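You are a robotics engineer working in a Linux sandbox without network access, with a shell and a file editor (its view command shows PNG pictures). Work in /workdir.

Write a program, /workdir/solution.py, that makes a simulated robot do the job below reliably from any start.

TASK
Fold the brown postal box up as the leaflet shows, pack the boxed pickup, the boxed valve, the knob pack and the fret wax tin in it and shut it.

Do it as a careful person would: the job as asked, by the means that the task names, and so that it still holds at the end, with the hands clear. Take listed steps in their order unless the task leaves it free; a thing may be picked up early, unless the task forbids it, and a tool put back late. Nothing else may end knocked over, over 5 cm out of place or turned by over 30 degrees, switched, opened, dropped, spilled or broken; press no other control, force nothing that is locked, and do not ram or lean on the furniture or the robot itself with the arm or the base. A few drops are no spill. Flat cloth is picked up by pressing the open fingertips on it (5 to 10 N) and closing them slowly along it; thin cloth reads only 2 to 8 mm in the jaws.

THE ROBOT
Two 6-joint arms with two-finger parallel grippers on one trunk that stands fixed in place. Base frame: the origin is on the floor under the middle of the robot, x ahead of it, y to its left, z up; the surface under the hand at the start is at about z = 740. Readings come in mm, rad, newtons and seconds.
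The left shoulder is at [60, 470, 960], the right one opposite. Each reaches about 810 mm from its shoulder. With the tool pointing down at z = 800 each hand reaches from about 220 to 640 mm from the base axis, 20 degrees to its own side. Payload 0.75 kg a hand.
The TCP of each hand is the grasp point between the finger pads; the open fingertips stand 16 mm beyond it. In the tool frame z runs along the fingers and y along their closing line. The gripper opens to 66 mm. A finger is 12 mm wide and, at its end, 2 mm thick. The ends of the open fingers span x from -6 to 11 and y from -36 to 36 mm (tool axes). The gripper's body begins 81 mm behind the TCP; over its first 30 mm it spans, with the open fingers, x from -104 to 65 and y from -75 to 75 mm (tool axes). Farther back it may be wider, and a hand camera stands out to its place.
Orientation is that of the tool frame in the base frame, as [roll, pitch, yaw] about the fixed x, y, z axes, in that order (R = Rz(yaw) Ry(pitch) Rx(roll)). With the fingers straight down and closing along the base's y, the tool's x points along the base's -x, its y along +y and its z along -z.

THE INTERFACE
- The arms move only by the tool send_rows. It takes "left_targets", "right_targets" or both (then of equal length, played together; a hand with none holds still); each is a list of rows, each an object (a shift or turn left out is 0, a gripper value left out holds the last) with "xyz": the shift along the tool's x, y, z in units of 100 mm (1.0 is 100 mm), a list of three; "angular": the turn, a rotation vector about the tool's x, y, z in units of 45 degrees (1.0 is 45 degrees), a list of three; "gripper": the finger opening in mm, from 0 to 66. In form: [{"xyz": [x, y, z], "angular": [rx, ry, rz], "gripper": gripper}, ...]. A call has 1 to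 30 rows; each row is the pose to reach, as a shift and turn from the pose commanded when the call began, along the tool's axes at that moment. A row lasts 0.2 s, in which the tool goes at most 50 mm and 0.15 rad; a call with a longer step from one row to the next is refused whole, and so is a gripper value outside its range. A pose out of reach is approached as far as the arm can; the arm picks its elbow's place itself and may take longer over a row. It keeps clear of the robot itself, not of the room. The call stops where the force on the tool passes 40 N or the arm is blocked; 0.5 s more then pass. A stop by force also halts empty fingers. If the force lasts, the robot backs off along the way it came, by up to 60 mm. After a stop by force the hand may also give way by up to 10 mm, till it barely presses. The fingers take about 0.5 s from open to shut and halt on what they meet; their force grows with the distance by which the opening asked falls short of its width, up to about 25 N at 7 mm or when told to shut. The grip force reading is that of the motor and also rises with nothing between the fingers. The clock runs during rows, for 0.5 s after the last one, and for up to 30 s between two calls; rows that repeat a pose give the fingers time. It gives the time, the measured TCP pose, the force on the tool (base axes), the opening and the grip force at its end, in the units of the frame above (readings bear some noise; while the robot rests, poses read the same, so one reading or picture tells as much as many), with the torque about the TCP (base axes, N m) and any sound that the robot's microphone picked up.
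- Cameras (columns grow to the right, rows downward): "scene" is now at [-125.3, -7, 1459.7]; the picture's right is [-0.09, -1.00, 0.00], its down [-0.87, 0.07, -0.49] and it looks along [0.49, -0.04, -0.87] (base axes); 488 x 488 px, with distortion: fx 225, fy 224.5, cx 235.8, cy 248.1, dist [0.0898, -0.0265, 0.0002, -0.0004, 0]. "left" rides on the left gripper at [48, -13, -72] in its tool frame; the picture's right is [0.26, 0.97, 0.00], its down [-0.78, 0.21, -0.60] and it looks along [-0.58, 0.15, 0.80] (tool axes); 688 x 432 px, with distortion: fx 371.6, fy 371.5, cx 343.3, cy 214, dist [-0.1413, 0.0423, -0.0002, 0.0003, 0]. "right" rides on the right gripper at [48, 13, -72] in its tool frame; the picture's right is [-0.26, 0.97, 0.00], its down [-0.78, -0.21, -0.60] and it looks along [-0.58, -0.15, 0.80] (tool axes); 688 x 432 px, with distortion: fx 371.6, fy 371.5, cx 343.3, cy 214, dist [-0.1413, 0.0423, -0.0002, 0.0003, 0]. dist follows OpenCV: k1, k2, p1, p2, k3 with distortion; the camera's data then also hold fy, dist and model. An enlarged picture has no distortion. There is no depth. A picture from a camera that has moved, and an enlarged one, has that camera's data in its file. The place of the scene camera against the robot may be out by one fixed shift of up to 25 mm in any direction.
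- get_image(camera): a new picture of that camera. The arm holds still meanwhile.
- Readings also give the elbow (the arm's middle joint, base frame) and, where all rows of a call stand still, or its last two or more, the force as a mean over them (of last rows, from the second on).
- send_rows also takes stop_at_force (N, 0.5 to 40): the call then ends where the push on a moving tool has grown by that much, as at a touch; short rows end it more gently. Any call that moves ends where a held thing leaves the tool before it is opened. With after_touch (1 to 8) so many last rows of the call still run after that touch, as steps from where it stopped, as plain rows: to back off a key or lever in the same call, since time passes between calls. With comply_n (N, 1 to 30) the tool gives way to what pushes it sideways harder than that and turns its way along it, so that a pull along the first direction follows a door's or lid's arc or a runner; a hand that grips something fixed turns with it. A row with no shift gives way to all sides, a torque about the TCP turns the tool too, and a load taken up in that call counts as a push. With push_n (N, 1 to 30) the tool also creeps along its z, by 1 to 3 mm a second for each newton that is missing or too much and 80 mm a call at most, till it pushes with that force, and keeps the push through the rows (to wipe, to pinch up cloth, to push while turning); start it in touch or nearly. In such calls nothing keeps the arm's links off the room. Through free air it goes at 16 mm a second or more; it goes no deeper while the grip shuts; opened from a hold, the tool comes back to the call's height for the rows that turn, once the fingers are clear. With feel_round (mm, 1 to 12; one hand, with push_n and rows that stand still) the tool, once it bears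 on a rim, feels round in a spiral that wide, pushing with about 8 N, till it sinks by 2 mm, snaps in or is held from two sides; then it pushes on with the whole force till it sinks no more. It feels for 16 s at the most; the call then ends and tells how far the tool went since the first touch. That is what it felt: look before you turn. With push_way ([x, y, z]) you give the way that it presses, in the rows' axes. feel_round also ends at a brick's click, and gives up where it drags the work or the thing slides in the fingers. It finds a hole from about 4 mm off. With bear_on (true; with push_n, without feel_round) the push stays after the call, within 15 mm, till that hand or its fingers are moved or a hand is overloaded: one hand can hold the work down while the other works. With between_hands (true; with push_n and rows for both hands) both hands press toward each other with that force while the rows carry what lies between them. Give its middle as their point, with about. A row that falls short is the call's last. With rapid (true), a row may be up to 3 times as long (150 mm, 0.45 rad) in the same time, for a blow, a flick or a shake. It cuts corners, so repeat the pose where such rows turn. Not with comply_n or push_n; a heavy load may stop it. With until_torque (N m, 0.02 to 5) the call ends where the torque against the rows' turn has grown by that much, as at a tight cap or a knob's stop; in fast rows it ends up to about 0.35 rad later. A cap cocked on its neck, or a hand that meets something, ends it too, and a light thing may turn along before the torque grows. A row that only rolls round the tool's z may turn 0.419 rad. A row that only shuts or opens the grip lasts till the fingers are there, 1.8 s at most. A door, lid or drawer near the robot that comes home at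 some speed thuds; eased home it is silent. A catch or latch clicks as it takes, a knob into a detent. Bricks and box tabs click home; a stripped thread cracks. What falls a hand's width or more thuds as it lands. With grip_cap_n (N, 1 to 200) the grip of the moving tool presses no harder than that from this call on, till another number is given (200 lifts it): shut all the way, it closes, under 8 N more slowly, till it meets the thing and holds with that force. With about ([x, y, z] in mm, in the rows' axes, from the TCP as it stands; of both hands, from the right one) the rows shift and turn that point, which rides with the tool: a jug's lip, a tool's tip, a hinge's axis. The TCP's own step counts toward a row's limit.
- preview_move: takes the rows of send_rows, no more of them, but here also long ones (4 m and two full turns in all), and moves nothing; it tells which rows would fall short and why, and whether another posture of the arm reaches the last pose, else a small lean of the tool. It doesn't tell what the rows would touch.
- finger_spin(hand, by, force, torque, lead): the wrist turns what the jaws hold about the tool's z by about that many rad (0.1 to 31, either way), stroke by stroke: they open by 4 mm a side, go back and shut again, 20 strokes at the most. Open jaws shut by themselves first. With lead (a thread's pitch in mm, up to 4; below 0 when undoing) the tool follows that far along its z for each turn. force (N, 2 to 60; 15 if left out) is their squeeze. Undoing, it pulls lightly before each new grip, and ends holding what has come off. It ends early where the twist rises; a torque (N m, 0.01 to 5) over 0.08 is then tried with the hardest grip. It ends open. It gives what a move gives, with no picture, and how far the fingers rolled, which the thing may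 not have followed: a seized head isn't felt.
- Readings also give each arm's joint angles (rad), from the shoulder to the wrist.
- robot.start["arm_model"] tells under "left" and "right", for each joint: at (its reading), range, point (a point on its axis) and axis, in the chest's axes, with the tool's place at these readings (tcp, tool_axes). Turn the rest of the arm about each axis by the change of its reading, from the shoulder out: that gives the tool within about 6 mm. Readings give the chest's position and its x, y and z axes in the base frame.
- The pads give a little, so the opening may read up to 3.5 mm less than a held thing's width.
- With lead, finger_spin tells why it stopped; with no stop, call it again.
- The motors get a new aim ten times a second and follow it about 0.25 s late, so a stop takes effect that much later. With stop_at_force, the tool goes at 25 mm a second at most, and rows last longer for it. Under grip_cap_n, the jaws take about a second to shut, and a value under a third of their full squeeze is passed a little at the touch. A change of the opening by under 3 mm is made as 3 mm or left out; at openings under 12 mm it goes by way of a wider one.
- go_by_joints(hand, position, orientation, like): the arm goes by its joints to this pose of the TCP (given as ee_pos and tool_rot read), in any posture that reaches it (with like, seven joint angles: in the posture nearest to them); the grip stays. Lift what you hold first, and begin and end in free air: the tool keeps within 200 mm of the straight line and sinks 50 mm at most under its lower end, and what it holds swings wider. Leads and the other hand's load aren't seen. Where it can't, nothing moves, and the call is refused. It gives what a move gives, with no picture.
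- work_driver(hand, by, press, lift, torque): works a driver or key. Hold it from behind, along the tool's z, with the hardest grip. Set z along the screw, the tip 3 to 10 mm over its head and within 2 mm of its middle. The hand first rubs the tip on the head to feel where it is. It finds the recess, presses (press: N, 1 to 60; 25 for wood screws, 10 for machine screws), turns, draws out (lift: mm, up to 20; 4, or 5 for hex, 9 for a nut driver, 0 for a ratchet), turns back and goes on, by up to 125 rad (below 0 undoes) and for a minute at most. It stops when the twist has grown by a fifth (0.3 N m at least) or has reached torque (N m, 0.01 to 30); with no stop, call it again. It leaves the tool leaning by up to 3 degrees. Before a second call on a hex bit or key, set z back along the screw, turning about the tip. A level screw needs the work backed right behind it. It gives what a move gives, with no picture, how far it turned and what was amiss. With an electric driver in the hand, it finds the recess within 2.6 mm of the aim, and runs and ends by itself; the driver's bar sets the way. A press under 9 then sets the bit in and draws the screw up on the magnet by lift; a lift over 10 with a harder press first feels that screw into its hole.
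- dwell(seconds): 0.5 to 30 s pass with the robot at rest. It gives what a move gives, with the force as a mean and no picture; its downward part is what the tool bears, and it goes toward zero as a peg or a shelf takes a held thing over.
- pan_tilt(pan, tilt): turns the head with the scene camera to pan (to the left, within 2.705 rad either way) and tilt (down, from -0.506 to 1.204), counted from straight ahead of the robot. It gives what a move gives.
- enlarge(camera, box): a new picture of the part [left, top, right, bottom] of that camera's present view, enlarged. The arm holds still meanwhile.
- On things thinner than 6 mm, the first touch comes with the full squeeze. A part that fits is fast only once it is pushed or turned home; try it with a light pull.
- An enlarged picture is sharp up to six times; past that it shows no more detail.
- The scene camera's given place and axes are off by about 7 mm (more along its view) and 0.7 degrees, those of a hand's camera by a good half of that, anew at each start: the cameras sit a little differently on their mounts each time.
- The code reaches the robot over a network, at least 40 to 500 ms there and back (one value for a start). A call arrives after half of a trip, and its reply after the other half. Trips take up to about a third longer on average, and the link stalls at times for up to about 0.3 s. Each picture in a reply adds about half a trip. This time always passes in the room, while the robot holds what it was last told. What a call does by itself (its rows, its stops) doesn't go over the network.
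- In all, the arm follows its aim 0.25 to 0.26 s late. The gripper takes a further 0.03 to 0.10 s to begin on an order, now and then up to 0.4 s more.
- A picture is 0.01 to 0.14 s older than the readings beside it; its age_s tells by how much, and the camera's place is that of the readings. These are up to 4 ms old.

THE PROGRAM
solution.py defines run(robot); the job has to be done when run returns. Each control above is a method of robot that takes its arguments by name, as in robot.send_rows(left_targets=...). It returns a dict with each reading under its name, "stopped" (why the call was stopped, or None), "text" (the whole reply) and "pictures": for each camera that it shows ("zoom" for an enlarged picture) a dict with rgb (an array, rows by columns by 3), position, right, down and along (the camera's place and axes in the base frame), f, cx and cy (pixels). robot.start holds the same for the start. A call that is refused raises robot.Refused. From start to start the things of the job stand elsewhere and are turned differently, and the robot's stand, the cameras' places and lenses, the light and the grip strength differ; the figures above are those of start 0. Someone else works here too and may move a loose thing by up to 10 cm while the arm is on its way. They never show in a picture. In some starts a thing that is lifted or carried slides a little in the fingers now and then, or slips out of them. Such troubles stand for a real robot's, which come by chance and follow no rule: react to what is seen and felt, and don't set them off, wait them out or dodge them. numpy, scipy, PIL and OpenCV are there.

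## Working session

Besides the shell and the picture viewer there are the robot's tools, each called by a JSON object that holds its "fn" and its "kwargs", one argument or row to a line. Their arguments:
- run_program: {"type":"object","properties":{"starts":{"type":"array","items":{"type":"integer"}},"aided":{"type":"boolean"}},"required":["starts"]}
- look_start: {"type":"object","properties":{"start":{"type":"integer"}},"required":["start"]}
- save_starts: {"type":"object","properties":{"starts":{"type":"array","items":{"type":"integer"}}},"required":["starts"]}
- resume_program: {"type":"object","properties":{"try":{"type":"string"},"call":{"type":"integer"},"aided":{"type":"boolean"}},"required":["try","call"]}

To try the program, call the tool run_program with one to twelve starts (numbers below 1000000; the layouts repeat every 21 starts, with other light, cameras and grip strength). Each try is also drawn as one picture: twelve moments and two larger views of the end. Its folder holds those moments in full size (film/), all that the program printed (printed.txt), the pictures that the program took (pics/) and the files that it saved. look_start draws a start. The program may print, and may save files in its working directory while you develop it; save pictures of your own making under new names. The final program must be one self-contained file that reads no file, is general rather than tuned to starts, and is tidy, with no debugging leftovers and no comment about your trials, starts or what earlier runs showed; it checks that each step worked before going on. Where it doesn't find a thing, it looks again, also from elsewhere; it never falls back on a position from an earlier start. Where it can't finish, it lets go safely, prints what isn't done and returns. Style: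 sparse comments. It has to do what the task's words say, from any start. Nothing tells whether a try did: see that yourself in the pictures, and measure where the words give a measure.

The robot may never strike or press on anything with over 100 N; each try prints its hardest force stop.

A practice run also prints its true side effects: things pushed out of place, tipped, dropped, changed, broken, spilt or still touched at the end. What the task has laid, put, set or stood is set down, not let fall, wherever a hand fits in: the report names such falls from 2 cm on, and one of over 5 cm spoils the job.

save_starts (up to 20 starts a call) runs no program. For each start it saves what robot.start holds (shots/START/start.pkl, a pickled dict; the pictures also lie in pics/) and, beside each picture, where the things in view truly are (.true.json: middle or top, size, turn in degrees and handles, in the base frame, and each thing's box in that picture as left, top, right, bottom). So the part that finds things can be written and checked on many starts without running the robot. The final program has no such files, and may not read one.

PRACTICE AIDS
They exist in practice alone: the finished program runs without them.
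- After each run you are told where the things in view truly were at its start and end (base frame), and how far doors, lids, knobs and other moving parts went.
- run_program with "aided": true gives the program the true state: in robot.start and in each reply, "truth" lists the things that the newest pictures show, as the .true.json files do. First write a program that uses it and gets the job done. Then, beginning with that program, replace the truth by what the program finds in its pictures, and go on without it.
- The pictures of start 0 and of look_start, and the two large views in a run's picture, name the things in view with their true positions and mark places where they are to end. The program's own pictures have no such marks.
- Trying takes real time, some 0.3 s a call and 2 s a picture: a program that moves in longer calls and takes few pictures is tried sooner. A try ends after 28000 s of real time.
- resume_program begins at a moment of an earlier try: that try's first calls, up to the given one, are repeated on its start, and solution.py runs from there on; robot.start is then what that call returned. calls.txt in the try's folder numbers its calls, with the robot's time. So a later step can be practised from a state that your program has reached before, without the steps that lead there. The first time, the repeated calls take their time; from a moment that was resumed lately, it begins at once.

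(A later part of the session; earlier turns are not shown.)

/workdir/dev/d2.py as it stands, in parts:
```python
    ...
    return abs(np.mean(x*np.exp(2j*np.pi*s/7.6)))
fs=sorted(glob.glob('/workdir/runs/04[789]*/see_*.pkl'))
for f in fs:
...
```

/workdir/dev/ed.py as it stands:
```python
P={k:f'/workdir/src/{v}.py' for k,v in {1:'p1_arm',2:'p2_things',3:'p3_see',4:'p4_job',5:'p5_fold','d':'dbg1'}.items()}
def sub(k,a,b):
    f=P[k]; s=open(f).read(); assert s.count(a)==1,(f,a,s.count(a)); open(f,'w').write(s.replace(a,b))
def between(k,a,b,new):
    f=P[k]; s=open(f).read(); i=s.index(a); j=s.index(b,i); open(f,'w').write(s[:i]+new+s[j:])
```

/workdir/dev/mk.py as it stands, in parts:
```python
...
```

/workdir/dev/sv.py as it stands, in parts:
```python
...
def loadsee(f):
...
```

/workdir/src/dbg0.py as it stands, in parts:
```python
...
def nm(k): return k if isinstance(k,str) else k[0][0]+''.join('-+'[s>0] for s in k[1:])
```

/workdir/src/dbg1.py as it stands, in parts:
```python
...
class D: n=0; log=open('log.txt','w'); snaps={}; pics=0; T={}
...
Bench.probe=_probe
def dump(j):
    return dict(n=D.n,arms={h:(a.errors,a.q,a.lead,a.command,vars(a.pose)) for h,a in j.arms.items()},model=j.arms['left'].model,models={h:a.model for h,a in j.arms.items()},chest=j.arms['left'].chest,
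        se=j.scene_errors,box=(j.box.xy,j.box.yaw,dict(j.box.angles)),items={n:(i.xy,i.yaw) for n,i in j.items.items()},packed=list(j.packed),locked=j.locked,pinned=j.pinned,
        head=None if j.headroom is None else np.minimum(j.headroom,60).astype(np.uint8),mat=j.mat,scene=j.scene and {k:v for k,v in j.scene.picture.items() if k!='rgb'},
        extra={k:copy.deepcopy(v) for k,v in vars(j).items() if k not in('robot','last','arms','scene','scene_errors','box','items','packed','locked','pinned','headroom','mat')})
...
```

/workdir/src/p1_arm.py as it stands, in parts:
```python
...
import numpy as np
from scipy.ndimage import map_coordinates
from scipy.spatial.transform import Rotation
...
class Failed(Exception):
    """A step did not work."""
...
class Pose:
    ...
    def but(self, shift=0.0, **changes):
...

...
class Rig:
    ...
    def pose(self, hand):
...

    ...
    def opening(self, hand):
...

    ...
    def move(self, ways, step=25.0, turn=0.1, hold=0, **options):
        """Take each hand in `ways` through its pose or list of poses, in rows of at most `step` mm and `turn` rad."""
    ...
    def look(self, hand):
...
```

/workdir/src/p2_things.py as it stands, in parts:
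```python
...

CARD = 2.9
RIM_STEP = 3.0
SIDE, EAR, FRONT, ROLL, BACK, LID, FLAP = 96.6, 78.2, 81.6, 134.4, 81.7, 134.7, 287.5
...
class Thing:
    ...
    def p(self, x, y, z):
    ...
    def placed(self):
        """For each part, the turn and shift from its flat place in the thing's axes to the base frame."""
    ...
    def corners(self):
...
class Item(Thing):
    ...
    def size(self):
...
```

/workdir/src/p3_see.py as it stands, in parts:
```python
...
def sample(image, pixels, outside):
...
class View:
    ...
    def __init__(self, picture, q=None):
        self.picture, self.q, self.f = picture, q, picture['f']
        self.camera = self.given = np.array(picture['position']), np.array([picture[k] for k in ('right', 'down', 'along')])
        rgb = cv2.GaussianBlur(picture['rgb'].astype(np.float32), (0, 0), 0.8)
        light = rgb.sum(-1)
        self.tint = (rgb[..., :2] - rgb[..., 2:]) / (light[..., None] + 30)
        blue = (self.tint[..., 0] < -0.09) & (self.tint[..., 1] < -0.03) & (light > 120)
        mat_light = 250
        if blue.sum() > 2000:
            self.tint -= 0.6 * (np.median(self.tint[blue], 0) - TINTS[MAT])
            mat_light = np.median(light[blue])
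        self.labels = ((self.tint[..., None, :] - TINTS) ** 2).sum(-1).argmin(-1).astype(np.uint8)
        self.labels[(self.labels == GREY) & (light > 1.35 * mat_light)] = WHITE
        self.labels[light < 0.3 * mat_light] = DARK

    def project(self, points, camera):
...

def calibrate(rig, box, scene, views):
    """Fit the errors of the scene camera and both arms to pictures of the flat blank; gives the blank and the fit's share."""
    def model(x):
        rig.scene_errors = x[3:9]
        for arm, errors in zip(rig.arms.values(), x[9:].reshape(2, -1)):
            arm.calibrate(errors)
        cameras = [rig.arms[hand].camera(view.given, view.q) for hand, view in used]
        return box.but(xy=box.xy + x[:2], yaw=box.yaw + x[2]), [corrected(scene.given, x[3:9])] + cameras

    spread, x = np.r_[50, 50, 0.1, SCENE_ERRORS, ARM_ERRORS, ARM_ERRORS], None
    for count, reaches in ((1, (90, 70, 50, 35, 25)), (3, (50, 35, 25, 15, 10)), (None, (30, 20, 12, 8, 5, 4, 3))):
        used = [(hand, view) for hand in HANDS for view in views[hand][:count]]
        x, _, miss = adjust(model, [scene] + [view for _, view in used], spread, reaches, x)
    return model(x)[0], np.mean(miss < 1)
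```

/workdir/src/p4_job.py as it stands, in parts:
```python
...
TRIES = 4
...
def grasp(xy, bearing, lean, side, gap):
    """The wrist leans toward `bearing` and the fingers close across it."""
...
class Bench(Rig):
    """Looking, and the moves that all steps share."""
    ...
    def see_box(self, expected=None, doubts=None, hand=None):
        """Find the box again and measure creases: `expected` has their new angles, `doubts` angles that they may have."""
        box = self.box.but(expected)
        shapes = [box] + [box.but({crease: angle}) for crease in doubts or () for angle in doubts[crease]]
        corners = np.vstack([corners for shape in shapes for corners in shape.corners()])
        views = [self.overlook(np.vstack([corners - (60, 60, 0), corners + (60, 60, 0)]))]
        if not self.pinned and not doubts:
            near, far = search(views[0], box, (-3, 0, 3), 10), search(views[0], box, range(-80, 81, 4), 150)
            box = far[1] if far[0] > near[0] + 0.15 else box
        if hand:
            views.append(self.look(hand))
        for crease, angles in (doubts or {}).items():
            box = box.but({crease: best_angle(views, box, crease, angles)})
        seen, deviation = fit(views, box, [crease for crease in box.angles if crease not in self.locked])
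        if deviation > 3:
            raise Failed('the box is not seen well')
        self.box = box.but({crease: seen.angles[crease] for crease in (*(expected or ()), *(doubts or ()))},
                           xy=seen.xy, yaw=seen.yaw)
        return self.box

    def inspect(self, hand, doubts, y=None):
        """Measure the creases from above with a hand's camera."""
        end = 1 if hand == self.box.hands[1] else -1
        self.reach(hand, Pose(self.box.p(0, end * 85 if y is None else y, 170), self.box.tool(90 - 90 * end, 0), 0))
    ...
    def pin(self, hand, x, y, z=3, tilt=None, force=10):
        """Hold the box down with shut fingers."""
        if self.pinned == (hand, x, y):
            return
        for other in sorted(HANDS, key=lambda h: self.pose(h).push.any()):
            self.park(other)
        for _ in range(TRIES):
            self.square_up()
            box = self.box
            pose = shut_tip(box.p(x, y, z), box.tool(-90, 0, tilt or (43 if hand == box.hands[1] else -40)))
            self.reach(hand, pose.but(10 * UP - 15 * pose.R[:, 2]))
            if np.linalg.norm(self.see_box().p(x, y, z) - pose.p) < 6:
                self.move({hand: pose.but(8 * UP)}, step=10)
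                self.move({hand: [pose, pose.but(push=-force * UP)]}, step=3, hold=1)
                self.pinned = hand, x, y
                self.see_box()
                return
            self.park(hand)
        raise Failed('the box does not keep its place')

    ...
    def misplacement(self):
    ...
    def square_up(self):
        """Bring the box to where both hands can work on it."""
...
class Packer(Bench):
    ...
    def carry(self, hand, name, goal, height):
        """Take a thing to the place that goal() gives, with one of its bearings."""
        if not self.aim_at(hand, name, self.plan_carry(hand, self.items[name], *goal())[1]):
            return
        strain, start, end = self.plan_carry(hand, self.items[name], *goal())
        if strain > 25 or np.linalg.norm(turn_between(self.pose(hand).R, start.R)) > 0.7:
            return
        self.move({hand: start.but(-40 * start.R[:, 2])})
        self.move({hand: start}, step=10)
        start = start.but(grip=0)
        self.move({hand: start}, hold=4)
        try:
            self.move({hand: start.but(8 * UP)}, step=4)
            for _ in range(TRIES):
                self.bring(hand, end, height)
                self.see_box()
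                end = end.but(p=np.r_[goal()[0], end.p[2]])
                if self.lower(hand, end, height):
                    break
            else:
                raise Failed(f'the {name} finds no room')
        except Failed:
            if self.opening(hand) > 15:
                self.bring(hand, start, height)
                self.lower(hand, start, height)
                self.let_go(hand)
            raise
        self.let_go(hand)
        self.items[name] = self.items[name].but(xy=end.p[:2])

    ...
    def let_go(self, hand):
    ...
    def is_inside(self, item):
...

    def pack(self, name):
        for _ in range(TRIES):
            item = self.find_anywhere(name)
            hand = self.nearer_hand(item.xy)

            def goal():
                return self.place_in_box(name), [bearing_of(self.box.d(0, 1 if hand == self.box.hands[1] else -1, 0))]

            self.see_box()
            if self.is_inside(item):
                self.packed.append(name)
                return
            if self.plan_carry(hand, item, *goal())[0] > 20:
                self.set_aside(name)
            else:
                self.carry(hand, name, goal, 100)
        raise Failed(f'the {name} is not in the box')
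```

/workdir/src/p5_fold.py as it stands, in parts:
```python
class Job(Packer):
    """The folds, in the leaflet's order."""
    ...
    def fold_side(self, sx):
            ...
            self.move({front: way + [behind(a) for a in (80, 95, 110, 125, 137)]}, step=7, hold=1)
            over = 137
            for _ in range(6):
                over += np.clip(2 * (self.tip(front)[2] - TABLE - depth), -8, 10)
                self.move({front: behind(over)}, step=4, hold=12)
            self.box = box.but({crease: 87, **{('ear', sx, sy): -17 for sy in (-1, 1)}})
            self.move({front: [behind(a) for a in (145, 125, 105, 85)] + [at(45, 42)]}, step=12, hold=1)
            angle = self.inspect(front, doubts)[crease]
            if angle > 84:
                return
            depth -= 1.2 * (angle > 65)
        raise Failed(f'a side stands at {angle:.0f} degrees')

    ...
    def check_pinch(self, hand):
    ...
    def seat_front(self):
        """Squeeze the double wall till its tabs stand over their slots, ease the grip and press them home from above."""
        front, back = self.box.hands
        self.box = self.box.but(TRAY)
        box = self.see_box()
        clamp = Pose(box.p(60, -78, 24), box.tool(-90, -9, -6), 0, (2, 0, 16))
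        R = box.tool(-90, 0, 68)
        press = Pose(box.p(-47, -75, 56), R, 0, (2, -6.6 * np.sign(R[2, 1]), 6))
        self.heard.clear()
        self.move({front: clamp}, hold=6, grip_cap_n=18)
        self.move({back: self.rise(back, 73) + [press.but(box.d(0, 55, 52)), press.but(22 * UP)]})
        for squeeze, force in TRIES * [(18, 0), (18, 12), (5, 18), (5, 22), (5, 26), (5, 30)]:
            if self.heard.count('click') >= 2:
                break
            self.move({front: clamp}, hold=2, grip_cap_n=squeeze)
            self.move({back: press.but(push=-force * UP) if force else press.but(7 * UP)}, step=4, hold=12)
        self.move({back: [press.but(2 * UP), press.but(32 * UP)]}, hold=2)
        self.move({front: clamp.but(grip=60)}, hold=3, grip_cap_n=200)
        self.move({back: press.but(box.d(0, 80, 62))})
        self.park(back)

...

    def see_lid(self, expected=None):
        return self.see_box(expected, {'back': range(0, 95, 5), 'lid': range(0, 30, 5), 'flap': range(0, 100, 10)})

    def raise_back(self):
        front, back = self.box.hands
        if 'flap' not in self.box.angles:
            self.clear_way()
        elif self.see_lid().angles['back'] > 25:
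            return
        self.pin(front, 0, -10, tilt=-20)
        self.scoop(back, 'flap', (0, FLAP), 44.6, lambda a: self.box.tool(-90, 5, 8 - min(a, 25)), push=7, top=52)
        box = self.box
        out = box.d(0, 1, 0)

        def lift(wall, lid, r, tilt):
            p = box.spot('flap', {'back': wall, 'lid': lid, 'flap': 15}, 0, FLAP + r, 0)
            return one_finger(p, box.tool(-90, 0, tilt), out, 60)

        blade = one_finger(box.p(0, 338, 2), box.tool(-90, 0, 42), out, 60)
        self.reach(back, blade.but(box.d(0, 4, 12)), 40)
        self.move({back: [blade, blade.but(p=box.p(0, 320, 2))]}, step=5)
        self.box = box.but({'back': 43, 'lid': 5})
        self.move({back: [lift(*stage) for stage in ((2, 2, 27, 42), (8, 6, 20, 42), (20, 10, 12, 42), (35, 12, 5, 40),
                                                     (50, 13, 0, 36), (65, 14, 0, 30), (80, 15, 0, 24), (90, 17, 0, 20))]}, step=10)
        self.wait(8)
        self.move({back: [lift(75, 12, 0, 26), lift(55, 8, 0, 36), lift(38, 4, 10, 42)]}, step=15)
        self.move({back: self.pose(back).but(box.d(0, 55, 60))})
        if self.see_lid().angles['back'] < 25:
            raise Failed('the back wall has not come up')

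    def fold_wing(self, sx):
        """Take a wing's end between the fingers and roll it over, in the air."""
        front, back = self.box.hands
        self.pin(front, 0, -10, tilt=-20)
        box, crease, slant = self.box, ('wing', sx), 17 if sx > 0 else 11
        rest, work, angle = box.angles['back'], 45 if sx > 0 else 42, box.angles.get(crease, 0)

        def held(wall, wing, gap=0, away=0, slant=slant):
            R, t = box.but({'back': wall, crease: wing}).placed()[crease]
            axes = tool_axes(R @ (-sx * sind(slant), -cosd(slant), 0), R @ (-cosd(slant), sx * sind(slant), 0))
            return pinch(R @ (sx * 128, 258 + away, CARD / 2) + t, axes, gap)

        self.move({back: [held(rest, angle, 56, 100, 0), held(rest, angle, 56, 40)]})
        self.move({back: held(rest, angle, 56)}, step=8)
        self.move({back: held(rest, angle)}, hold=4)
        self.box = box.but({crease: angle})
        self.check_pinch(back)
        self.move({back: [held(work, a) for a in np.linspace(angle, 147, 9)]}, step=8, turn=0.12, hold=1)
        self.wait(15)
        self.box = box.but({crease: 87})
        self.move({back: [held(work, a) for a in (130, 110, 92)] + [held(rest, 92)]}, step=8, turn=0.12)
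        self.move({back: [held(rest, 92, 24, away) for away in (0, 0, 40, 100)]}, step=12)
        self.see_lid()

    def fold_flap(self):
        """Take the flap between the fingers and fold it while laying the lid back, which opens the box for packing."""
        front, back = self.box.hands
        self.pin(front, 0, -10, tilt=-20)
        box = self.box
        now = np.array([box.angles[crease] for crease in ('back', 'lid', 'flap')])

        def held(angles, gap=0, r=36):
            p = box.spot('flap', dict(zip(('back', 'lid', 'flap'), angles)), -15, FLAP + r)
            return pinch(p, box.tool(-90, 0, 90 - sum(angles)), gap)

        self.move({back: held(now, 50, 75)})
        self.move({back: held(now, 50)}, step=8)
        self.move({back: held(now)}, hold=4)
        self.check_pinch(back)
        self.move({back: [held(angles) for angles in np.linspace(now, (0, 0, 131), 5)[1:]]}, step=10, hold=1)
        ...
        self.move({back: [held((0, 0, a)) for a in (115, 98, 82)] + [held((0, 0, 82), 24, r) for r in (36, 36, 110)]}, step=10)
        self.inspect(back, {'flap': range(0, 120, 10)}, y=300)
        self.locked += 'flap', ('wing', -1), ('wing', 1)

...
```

```bash
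cd /workdir/dev; python3 - <<'E'
from ed import *
sub(1,"from scipy.ndimage import map_coordinates","from scipy.ndimage import gaussian_filter1d, map_coordinates")
sub(2,"CARD = 2.9\n","CARD, FLUTE = 2.9, 7.6\n")
sub(3,"        light = rgb.sum(-1)\n","        light, self.shade = rgb.sum(-1), np.log(picture['rgb'].sum(-1, dtype=np.float32) + 30)\n")
sub(3,"def calibrate(rig",'''def fluted_angle(views, box, crease):
    """The angle of a side, ear or wing at which the corrugation shows along its outer edge; None if at none."""
    x, y, _ = box.parts[crease].corners.T
    ends, angles = y[abs(x) == abs(x).max()], range(-50, 120)
    along = np.arange(ends.min() + 3, ends.max() - 1, 0.5)
    edge = np.stack(np.broadcast_arrays(x[abs(x).argmax()], along, CARD / 2), -1)
    points = np.array([edge @ R.T + t for R, t in (box.but({crease: angle}).placed()[crease] for angle in angles)])
    shade = np.array([sample(view.shade, view.project(points, view.camera), 0) for view in views])
    ripple = np.clip(shade - gaussian_filter1d(shade, 8), -0.4, 0.4) @ np.exp(2j * np.pi * along / FLUTE)
    strength = np.linalg.norm(ripple, axis=0) / np.sqrt(len(along))
    return angles[strength.argmax()] if strength.max() > 0.85 else None


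def calibrate(rig''')
sub(4,"""                           xy=seen.xy, yaw=seen.yaw)
""","""                           xy=seen.xy, yaw=seen.yaw)
        for crease in doubts or ():
            angle = fluted_angle(views, self.box, crease) if isinstance(crease, tuple) else None
            if angle is not None:
                self.box = self.box.but({crease: angle})
""")
E
cat > d3.py <<'E'
from sv import *
import time
src=open('/workdir/src/p3_see.py').read(); i=src.index('def fluted_angle'); j=src.index('def calibrate')
exec(src[i:j].replace("return angles[strength.argmax()] if strength.max() > 0.85 else None","return angles[strength.argmax()],strength.max(),strength[abs(np.array(angles)-angles[strength.argmax()])>20].max()"))
fs=sorted(glob.glob('/workdir/runs/04[789]*/see_*.pkl')); R={}
for f in fs:
    d=loadsee(f); box=d['after']
    cs=[c for c in d['doubts'] if c[0] in('side','ear')]
    if 'fold_wing' in d['where'] or 'fold_flap' in d['where']: cs=[('wing',1),('wing',-1)]
    for c in cs:
        a,s,s2=fluted_angle(d['views'],box,c); t=d['true'].angles.get(c,np.nan)
        if s>0.85: box=box.but({c:a})
        R.setdefault((c[0],len(d['views'])),[]).append((a-t,s,s2))
        if c[0]=='wing': print(f[23:],d['where'][:30],c,a,round(t),round(s,2),round(s2,2),[(k,round(d['after'].angles[k]),round(d['true'].angles[k])) for k in('back','lid')])
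np.set_printoptions(precision=2)
for k,v in R.items():
    v=np.array(v); ok=abs(v[:,0])<6; print(k,len(v),'right',ok.sum(),'err',v[ok,0].mean().round(1),v[ok,0].std().round(1),'weakest',np.sort(v[ok,1])[:6],'wrong strengths',np.sort(v[~ok&~np.isnan(v[:,0]),1])[-6:],'2nd',np.sort(v[ok,2])[-4:])
E
python3 d3.py | cut -c1-220
```

```text
Traceback (most recent call last):
  File "/workdir/dev/d3.py", line 14, in <module>
    if c[0]=='wing': print(f[23:],d['where'][:30],c,a,round(t),round(s,2),round(s2,2),[(k,round(d['after'].angles[k]),round(d['true'].angles[k])) for k in('back','lid')])
                                                      ~~~~~^^^
ValueError: cannot convert float NaN to integer
```

```bash
cd /workdir/dev; sed -i "s/round(t),/np.round(t),/; s/round(d\['true'\].angles\[k\])/np.round(d['true'].angles.get(k,np.nan))/" d3.py; python3 d3.py | cut -c1-220
```

```text
32/see_375.pkl see_lid:1286<fold_wing:1337<lo ('wing', 1) 85 nan 0.65 0.5 [('back', 42, np.float64(42.0)), ('lid', 3, np.float64(nan))]
32/see_375.pkl see_lid:1286<fold_wing:1337<lo ('wing', -1) 0 nan 2.03 0.08 [('back', 42, np.float64(42.0)), ('lid', 3, np.float64(nan))]
32/see_383.pkl see_lid:1286<fold_wing:1337<lo ('wing', 1) 85 nan 0.7 0.39 [('back', 41, np.float64(42.0)), ('lid', 3, np.float64(nan))]
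32/see_383.pkl see_lid:1286<fold_wing:1337<lo ('wing', -1) 86 nan 2.45 0.08 [('back', 41, np.float64(42.0)), ('lid', 3, np.float64(nan))]
32/see_393.pkl inspect:792<fold_flap:1358<log ('wing', 1) 82 nan 0.68 0.35 [('back', 0, np.float64(1.0)), ('lid', 0, np.float64(nan))]
32/see_393.pkl inspect:792<fold_flap:1358<log ('wing', -1) 88 nan 2.18 0.52 [('back', 0, np.float64(1.0)), ('lid', 0, np.float64(nan))]
33/see_375.pkl see_lid:1286<fold_wing:1337<lo ('wing', 1) 85 nan 0.51 0.16 [('back', 41, np.float64(41.0)), ('lid', 4, np.float64(nan))]
33/see_375.pkl see_lid:1286<fold_wing:1337<lo ('wing', -1) 0 nan 1.52 0.09 [('back', 41, np.float64(41.0)), ('lid', 4, np.float64(nan))]
33/see_383.pkl see_lid:1286<fold_wing:1337<lo ('wing', 1) 85 nan 0.44 0.13 [('back', 41, np.float64(42.0)), ('lid', 4, np.float64(nan))]
33/see_383.pkl see_lid:1286<fold_wing:1337<lo ('wing', -1) 86 nan 2.2 0.08 [('back', 41, np.float64(42.0)), ('lid', 4, np.float64(nan))]
33/see_393.pkl inspect:792<fold_flap:1358<log ('wing', 1) 82 nan 0.77 0.42 [('back', 0, np.float64(1.0)), ('lid', 0, np.float64(nan))]
33/see_393.pkl inspect:792<fold_flap:1358<log ('wing', -1) 84 nan 2.51 0.73 [('back', 0, np.float64(1.0)), ('lid', 0, np.float64(nan))]
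35/see_399.pkl see_lid:1286<fold_wing:1337<lo ('wing', 1) 86 nan 0.66 0.34 [('back', 42, np.float64(42.0)), ('lid', 3, np.float64(nan))]
35/see_399.pkl see_lid:1286<fold_wing:1337<lo ('wing', -1) 1 nan 1.87 0.09 [('back', 42, np.float64(42.0)), ('lid', 3, np.float64(nan))]
35/see_407.pkl see_lid:1286<fold_wing:1337<lo ('wing', 1) 86 nan 0.69 0.38 [('back', 40, np.float64(42.0)), ('lid', 2, np.float64(nan))]
35/see_407.pkl see_lid:1286<fold_wing:1337<lo ('wing', -1) 87 nan 2.49 0.09 [('back', 40, np.float64(42.0)), ('lid', 2, np.float64(nan))]
35/see_417.pkl inspect:792<fold_flap:1358<log ('wing', 1) 84 nan 0.96 0.44 [('back', 0, np.float64(1.0)), ('lid', 0, np.float64(nan))]
35/see_417.pkl inspect:792<fold_flap:1358<log ('wing', -1) 88 nan 2.32 0.61 [('back', 0, np.float64(1.0)), ('lid', 0, np.float64(nan))]
('side', 1) 49 right 41 err -0.4 0.5 weakest [0.81 0.97 1.03 1.05 1.08 1.11] wrong strengths [0.42 0.42 0.49 0.51 0.51 0.52] 2nd [0.64 0.68 0.68 0.69]
('side', 2) 36 right 36 err 0.9 0.7 weakest [2.17 2.19 2.21 2.24 2.36 2.41] wrong strengths [] 2nd [1.   1.04 1.07 1.08]
('ear', 2) 52 right 46 err 0.4 1.6 weakest [0.8  1.   1.01 1.04 1.05 1.06] wrong strengths [] 2nd [0.64 0.64 0.68 0.72]
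('wing', 1) 12 right 0 err nan nan weakest [] wrong strengths [] 2nd []
('wing', 2) 6 right 0 err nan nan weakest [] wrong strengths [] 2nd []/workdir/dev/d3.py:17: RuntimeWarning: Mean of empty slice.
  v=np.array(v); ok=abs(v[:,0])<6; print(k,len(v),'right',ok.sum(),'err',v[ok,0].mean().round(1),v[ok,0].std().round(1),'weakest',np.sort(v[ok,1])[:6],'wrong strengths',np.sort(v[~ok&~np.isnan(v[:,0]),1])[-6:],'2nd',np.sort(v[ok,2])[-4:])
numpy/_core/_methods.py:144: RuntimeWarning: invalid value encountered in scalar divide
  ret = ret.dtype.type(ret / rcount)
numpy/_core/_methods.py:222: RuntimeWarning: Degrees of freedom <= 0 for slice
  ret = _var(a, axis=axis, dtype=dtype, out=out, ddof=ddof,
numpy/_core/_methods.py:180: RuntimeWarning: invalid value encountered in divide
  arrmean = um.true_divide(arrmean, div, out=arrmean,
numpy/_core/_methods.py:214: RuntimeWarning: invalid value encountered in scalar divide
  ret = ret.dtype.type(ret / rcount)
```

```bash
cd /workdir/dev; cat >> sv.py <<'E'
def resee(d,doubts=None,expected=None):
    j=Job.__new__(Job); j.box=d['before']; j.pinned=True; j.locked=d['locked']; j.overlook=lambda p:d['views'][0]; j.look=lambda h:d['views'][1]
    return j.see_box(expected,doubts or d['doubts'],'left' if len(d['views'])>1 else None)
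E
cat > d4.py <<'E'
from sv import *
for f in sorted(glob.glob('/workdir/runs/04[789]*/see_*.pkl')):
    d=loadsee(f)
    if 'fold_wing' in d['where'] or 'raise_back' in d['where'] and 'see_lid' in d['where']:
        for c in [('wing',1),('wing',-1)]:
            b=resee(d,{**d['doubts'],c:range(0,100,10)},{c:87}); print(f[23:],d['where'][13:26],c,{nm(k):round(b.angles[k]) for k in ('back','lid','flap',c)},{nm(k):round(v) for k,v in d['true'].angles.items() if k in('back','lid','flap')})
    elif 'fold_side' in d['where'] or 'fold_ear' in d['where']:
        b=resee(d); bad={nm(c):(round(b.angles[c]),round(d['true'].angles[c])) for c in d['doubts'] if c in d['true'].angles and abs(b.angles[c]-d['true'].angles[c])>3.5}
        if bad: print(f[23:],d['where'][:30],bad)
E
python3 d4.py | cut -c1-220
```

```text
32/see_367.pkl raise_back:13 ('wing', 1) {'back': 40, 'lid': 6, 'flap': 23, 'w+': 2} {'back': 42, 'flap': 22}
32/see_367.pkl raise_back:13 ('wing', -1) {'back': 42, 'lid': 4, 'flap': 23, 'w-': -1} {'back': 42, 'flap': 22}
32/see_375.pkl fold_wing:133 ('wing', 1) {'back': 42, 'lid': 3, 'flap': 0, 'w+': 84} {'back': 42, 'flap': -3}
32/see_375.pkl fold_wing:133 ('wing', -1) {'back': 41, 'lid': 4, 'flap': 0, 'w-': 1} {'back': 42, 'flap': -3}
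32/see_383.pkl fold_wing:133 ('wing', 1) {'back': 41, 'lid': 3, 'flap': -2, 'w+': 85} {'back': 42, 'flap': -3}
32/see_383.pkl fold_wing:133 ('wing', -1) {'back': 41, 'lid': 3, 'flap': -2, 'w-': 86} {'back': 42, 'flap': -3}
33/see_367.pkl raise_back:13 ('wing', 1) {'back': 41, 'lid': 5, 'flap': 23, 'w+': 1} {'back': 42, 'flap': 22}
33/see_367.pkl raise_back:13 ('wing', -1) {'back': 41, 'lid': 4, 'flap': 23, 'w-': -1} {'back': 42, 'flap': 22}
33/see_375.pkl fold_wing:133 ('wing', 1) {'back': 41, 'lid': 4, 'flap': 0, 'w+': 85} {'back': 41, 'flap': -3}
33/see_375.pkl fold_wing:133 ('wing', -1) {'back': 40, 'lid': 5, 'flap': 0, 'w-': 1} {'back': 41, 'flap': -3}
33/see_383.pkl fold_wing:133 ('wing', 1) {'back': 41, 'lid': 4, 'flap': -2, 'w+': 86} {'back': 42, 'flap': -3}
33/see_383.pkl fold_wing:133 ('wing', -1) {'back': 41, 'lid': 4, 'flap': -2, 'w-': 86} {'back': 42, 'flap': -3}
35/see_391.pkl raise_back:13 ('wing', 1) {'back': 40, 'lid': 5, 'flap': 23, 'w+': 1} {'back': 42, 'flap': 23}
35/see_391.pkl raise_back:13 ('wing', -1) {'back': 41, 'lid': 5, 'flap': 23, 'w-': 0} {'back': 42, 'flap': 23}
35/see_399.pkl fold_wing:133 ('wing', 1) {'back': 42, 'lid': 3, 'flap': 2, 'w+': 86} {'back': 42, 'flap': 1}
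35/see_399.pkl fold_wing:133 ('wing', -1) {'back': 41, 'lid': 4, 'flap': 2, 'w-': 1} {'back': 42, 'flap': 1}
35/see_407.pkl fold_wing:133 ('wing', 1) {'back': 40, 'lid': 2, 'flap': -3, 'w+': 86} {'back': 42, 'flap': -4}
35/see_407.pkl fold_wing:133 ('wing', -1) {'back': 40, 'lid': 2, 'flap': -3, 'w-': 87} {'back': 42, 'flap': -4}
```

```bash
cd /workdir/runs/048_start35; awk '/STEP 14 /{f=1} /STEP 15 /{f=0} f' log.txt | sed 's/s+=.*e-+=[0-9()]*//' | cut -c1-190 | head -70; cat printed.txt
```

```text
417 ==== STEP 14 pack the boxed pickup t=956 cpu=34
418   m swing:729<aside:738 l [  1. 300. 170.] e[-0.3 -1.6  0.1] g0.0/0 F[ 1.  0. -3.]
420   m swing:729<aside:738 r [ -2. -12. 120.] e[-2.  -0.3 -1.5] g0.0/0 F[-1. -0. -4.]
422 FIND find_anywhere:915<pack:1061 boxed pickup [ 529.4 -411.4] 73 true [ 532. -417.  752.] 73
423 SEE pack:1067<logged:1531 [409.6 -27.5] 359.3 err[-6.4  4.9] 0.7 back=0 lid=0 
425   m transit:286<swing:730 r [ 126. -379.  112.] e[-0.7 -0.4 -2.4] g65.9/66 F[-10.  -3.   0.]
426 FIND aim_at:949<carry:965 boxed pickup [ 529.  -411.5] 74 true [ 532. -417.  752.] 73
427   m carry:970<pack:1074 r [ 128. -368.   46.] e[-0.3  2.1 -1. ] g56.0/56 F[-2. -1.  3.]
428   m carry:971<pack:1074 r [ 124. -382.    9.] e[-1.  -0.4 -2. ] g56.0/56 F[3. 2. 3.]
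429   m carry:973<pack:1074 r [ 124. -382.    9.] e[-1.3 -0.4 -2.8] g0.0/0 F[2. 2. 2.]
430   m carry:975<pack:1074 r [ 124. -382.   17.] e[-0.8  0.8 -0.7] g0.0/0 F[ 8.  2. -4.]
431   m bring:994<carry:977 r [ 124. -382.  100.] e[-1.5  1.5 -1.8] g0.0/0 F[-1. -1. -4.]
433   m transit:286<bring:995 r [ 48.  10. 100.] e[-1.5 -0.3 -2.7] g0.0/0 F[-8. -7.  1.]
433 FAILED the thing is not in the fingers | pack:1074 carry:977 bring:997
434   m withdraw:760 r [ 48.  -9. 146.] e[ 0.3  0.1 -3.6] g0.0/0 F[ 9.  9. -1.]
435   m swing:729<aside:738 r [ 48.  -9. 146.] e[ 0.3 -0.3 -2.7] g0.0/0 F[ 9.  8. -1.]
438 FIND find_anywhere:915<pack:1061 boxed pickup [ 566.6 -341.9] 74 true [ 570. -349.  752.] 74
439 SEE pack:1067<logged:1531 [409.6 -27.6] 359.3 err[-6.4  4.9] 0.7 back=0 lid=0 
441   m transit:286<swing:730 r [ 150. -352.   97.] e[ 0.6 -0.8 -2.3] g65.8/66 F[-9. -0.  2.]
442 FIND aim_at:949<carry:965 boxed pickup [ 565.4 -345. ] 74 true [ 570. -349.  752.] 74
443   m carry:970<pack:1074 r [ 156. -330.   46.] e[-1.2  0.9 -1.4] g55.9/56 F[-8. -1.  2.]
444   m carry:971<pack:1074 r [ 160. -315.    9.] e[-1.4 -0.6 -2.5] g55.9/56 F[-9. -2.  2.]
445   m carry:973<pack:1074 r [ 160. -315.    9.] e[-0.3  0.5 -3.2] g35.3/0 F[-9. -1.  2.]
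446   m carry:975<pack:1074 r [ 160. -315.   17.] e[-1.2  0.8 -3.2] g35.3/0 F[ 3.  1. -6.]
447   m bring:994<carry:977 r [ 160. -315.  100.] e[-2.1  1.6 -4.2] g35.3/0 F[-2. -1. -6.]
448   m transit:286<bring:995 r [ 48.  10. 100.] e[-2.5 -0.6 -6. ] g35.3/0 F[-10.  -9.  -1.]
449 SEE carry:978<pack:1074 [409.5 -27.6] 359.3 err[-6.3  4.8] 0.7 back=0 lid=0 
450   m lower:1001<carry:980 r [ 48.  10. 100.] e[-1.7 -0.5 -6.2] g35.3/0 F[-2. -3.  0.]
451   m lower:1002<carry:980 r [48. 10. 11.] e[-0.8 -0.9 -1.1] g35.3/0 F[-5. -5.  7.]
452   m let_go:1007<carry:990 r [48. 10. 11.] e[-1.2 -1.5 -5.1] g41.3/41 F[-2. -2.  3.]
453   m let_go:1008<carry:990 r [48.  1. 84.] e[ 0.  -0.7 -3.4] g41.3/41 F[-1. -2. -4.]
454   m swing:729<aside:738 r [ 48.   1. 120.] e[-0.8  0.5 -3. ] g41.3/41 F[-1.  0. -4.]
456 FIND find_anywhere:915<pack:1061 boxed pickup [462.  -15.6] 89 true [464. -22. 755.] 89
457 SEE pack:1067<logged:1531 [410.  -27.3] 359.4 err[-6.   5.1] 0.7 back=0 lid=0 
pack the boxed pickup: the thing is not in the fingers
ALL DONE
```

```bash
cd /workdir/dev; python3 - <<'E'
from ed import *
sub(4,"""                self.pinned = hand, x, y
                self.see_box()
                return
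""","""                if np.linalg.norm(self.see_box().p(x, y, z) - pose.p) < 10:
                    self.pinned = hand, x, y
                    return
""")
sub(4,"""        self.move({hand: start}, hold=4)
        try:
""","""        self.move({hand: start}, hold=4)
        self.inhand(hand, name)
        if not 15 < self.opening(hand) < self.items[name].size[1] + 4:
            self.let_go(hand)
            return
        try:
""")
sub(4,"""            self.see_box()
            if self.is_inside(item):
                self.packed.append(name)
                return
            if self.plan""","""            self.see_box()
            if self.is_inside(item):
                self.packed.append(name)
                return
            if self.misplacement() > 30:
                self.square_up()
            elif self.plan""")
sub(4,"""    def pack(self, name):
        for _ in range(TRIES):""","""    def pack(self, name):
        for _ in range(2 * TRIES):""")
sub(5,"""            if angle > 84:""","""            if angle > 85:""")
sub(5,"""    def see_lid(self, expected=None):
        return self.see_box(expected, {'back': range(0, 95, 5), 'lid': range(0, 30, 5), 'flap': range(0, 100, 10)})
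""","""    def see_lid(self, *wings):
        doubts = {'back': range(0, 95, 5), 'lid': range(0, 30, 5), **dict.fromkeys(('flap', *wings), range(0, 100, 10))}
        return self.see_box(doubts=doubts).angles
""")
sub(5,"elif self.see_lid().angles['back'] > 25:","elif self.see_lid()['back'] > 25:")
sub(5,"if self.see_lid().angles['back'] < 25:","if self.see_lid()['back'] < 25:")
sub(5,"""        self.pin(front, 0, -10, tilt=-20)
        box, crease, slant = self.box, ('wing', sx), 17 if sx > 0 else 11
        rest, work, angle = box.angles['back'], 45 if sx > 0 else 42, box.angles.get(crease, 0)
""","""        self.pin(front, 0, -10, tilt=-20)
        crease, slant, work = ('wing', sx), *((17, 45) if sx > 0 else (11, 42))
        angle = self.see_lid(crease)[crease]
        if angle > 78:
            return
        box, rest = self.box, self.box.angles['back']
""")
sub(5,"""        self.box = box.but({crease: angle})
        self.check_pinch(back)""","""        self.check_pinch(back)""")
sub(5,"""for away in (0, 0, 40, 100)]}, step=12)
        self.see_lid()
""","""for away in (0, 0, 40, 100)]}, step=12)
        if self.see_lid(crease)[crease] < 75:
            raise Failed('a wing has sprung back')
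""")
sub(5,"""        self.pin(front, 0, -10, tilt=-20)
        box = self.box
        now = np.array([box.angles[crease] for crease in ('back', 'lid', 'flap')])
""","""        self.pin(front, 0, -10, tilt=-20)
        if self.see_lid()['flap'] < 40:
            self.raise_back()
        box = self.box
        now = np.array([box.angles[crease] for crease in ('back', 'lid', 'flap')])
""")
sub(5,"""        self.inspect(back, {'flap': range(0, 120, 10)}, y=300)
""","""        if self.inspect(back, {'flap': range(0, 120, 10)}, y=300)['flap'] < 65:
            raise Failed('the flap has sprung back')
""")
sub('d',"def dump(j):","""def _inhand(s,hand,name):
    v=s.look(hand); t=D.T.get(name); i=s.items[name]
    pickle.dump(dict(name=name,item=(i.xy,i.yaw),true=t,pose=vars(s.pose(hand)),views=[(cv2.imencode('.png',v.picture['rgb'])[1],{k:x for k,x in v.picture.items() if k!='rgb'},v.camera)]),open(f'hand_{D.n:03d}.pkl','wb'))
Bench.inhand=_inhand
def dump(j):""")
E
echo "Bench.inhand=lambda s,h,n:None" >> stubs.py; grep -n "flap" ../runs/048_start3[235]/log.txt | grep "inspect.*fold_flap" | sed 's/s+=.*e-+=[0-9()]*//' | cut -c1-200
python3 mk.py final; python3 fake2.py 25 2>&1 | grep -vE "\|" | cut -c1-200
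```

```text
../runs/048_start32/log.txt:355:393 SEE inspect:792<fold_flap:1358 [409.2 -31. ] 359.0 err[0.8 2.8] 0.2 flap=79 back=0 lid=0 w+=87 w-=87 
../runs/048_start33/log.txt:355:393 SEE inspect:792<fold_flap:1358 [410.1 -30.4] 0.7 err[ 2.9 -0.6] 0.0 flap=79 back=0 lid=0 w+=87 w-=87 
../runs/048_start35/log.txt:380:417 SEE inspect:792<fold_flap:1358 [409.2 -27.9] 359.2 err[-6.   5.2] 0.5 flap=77 back=0 lid=0 w+=87 w-=87 
carry fret wax tin [275. 217.] [370. 438.] 0.2 None
carry boxed pickup [ 406. -391.] [463. -18.] 1.3 None
carry boxed valve [ 554. -317.] [419.  -8.] 0.8 None
carry knob pack [558. 336.] [371.   7.] 1.5 None
carry fret wax tin [370. 438.] [372. -55.] 1.4 None
The box is folded, packed and shut.
calls 316 rows 2711
```

```bash
cd /workdir/dev; python3 mk.py 18
```

```text
(no output)
```

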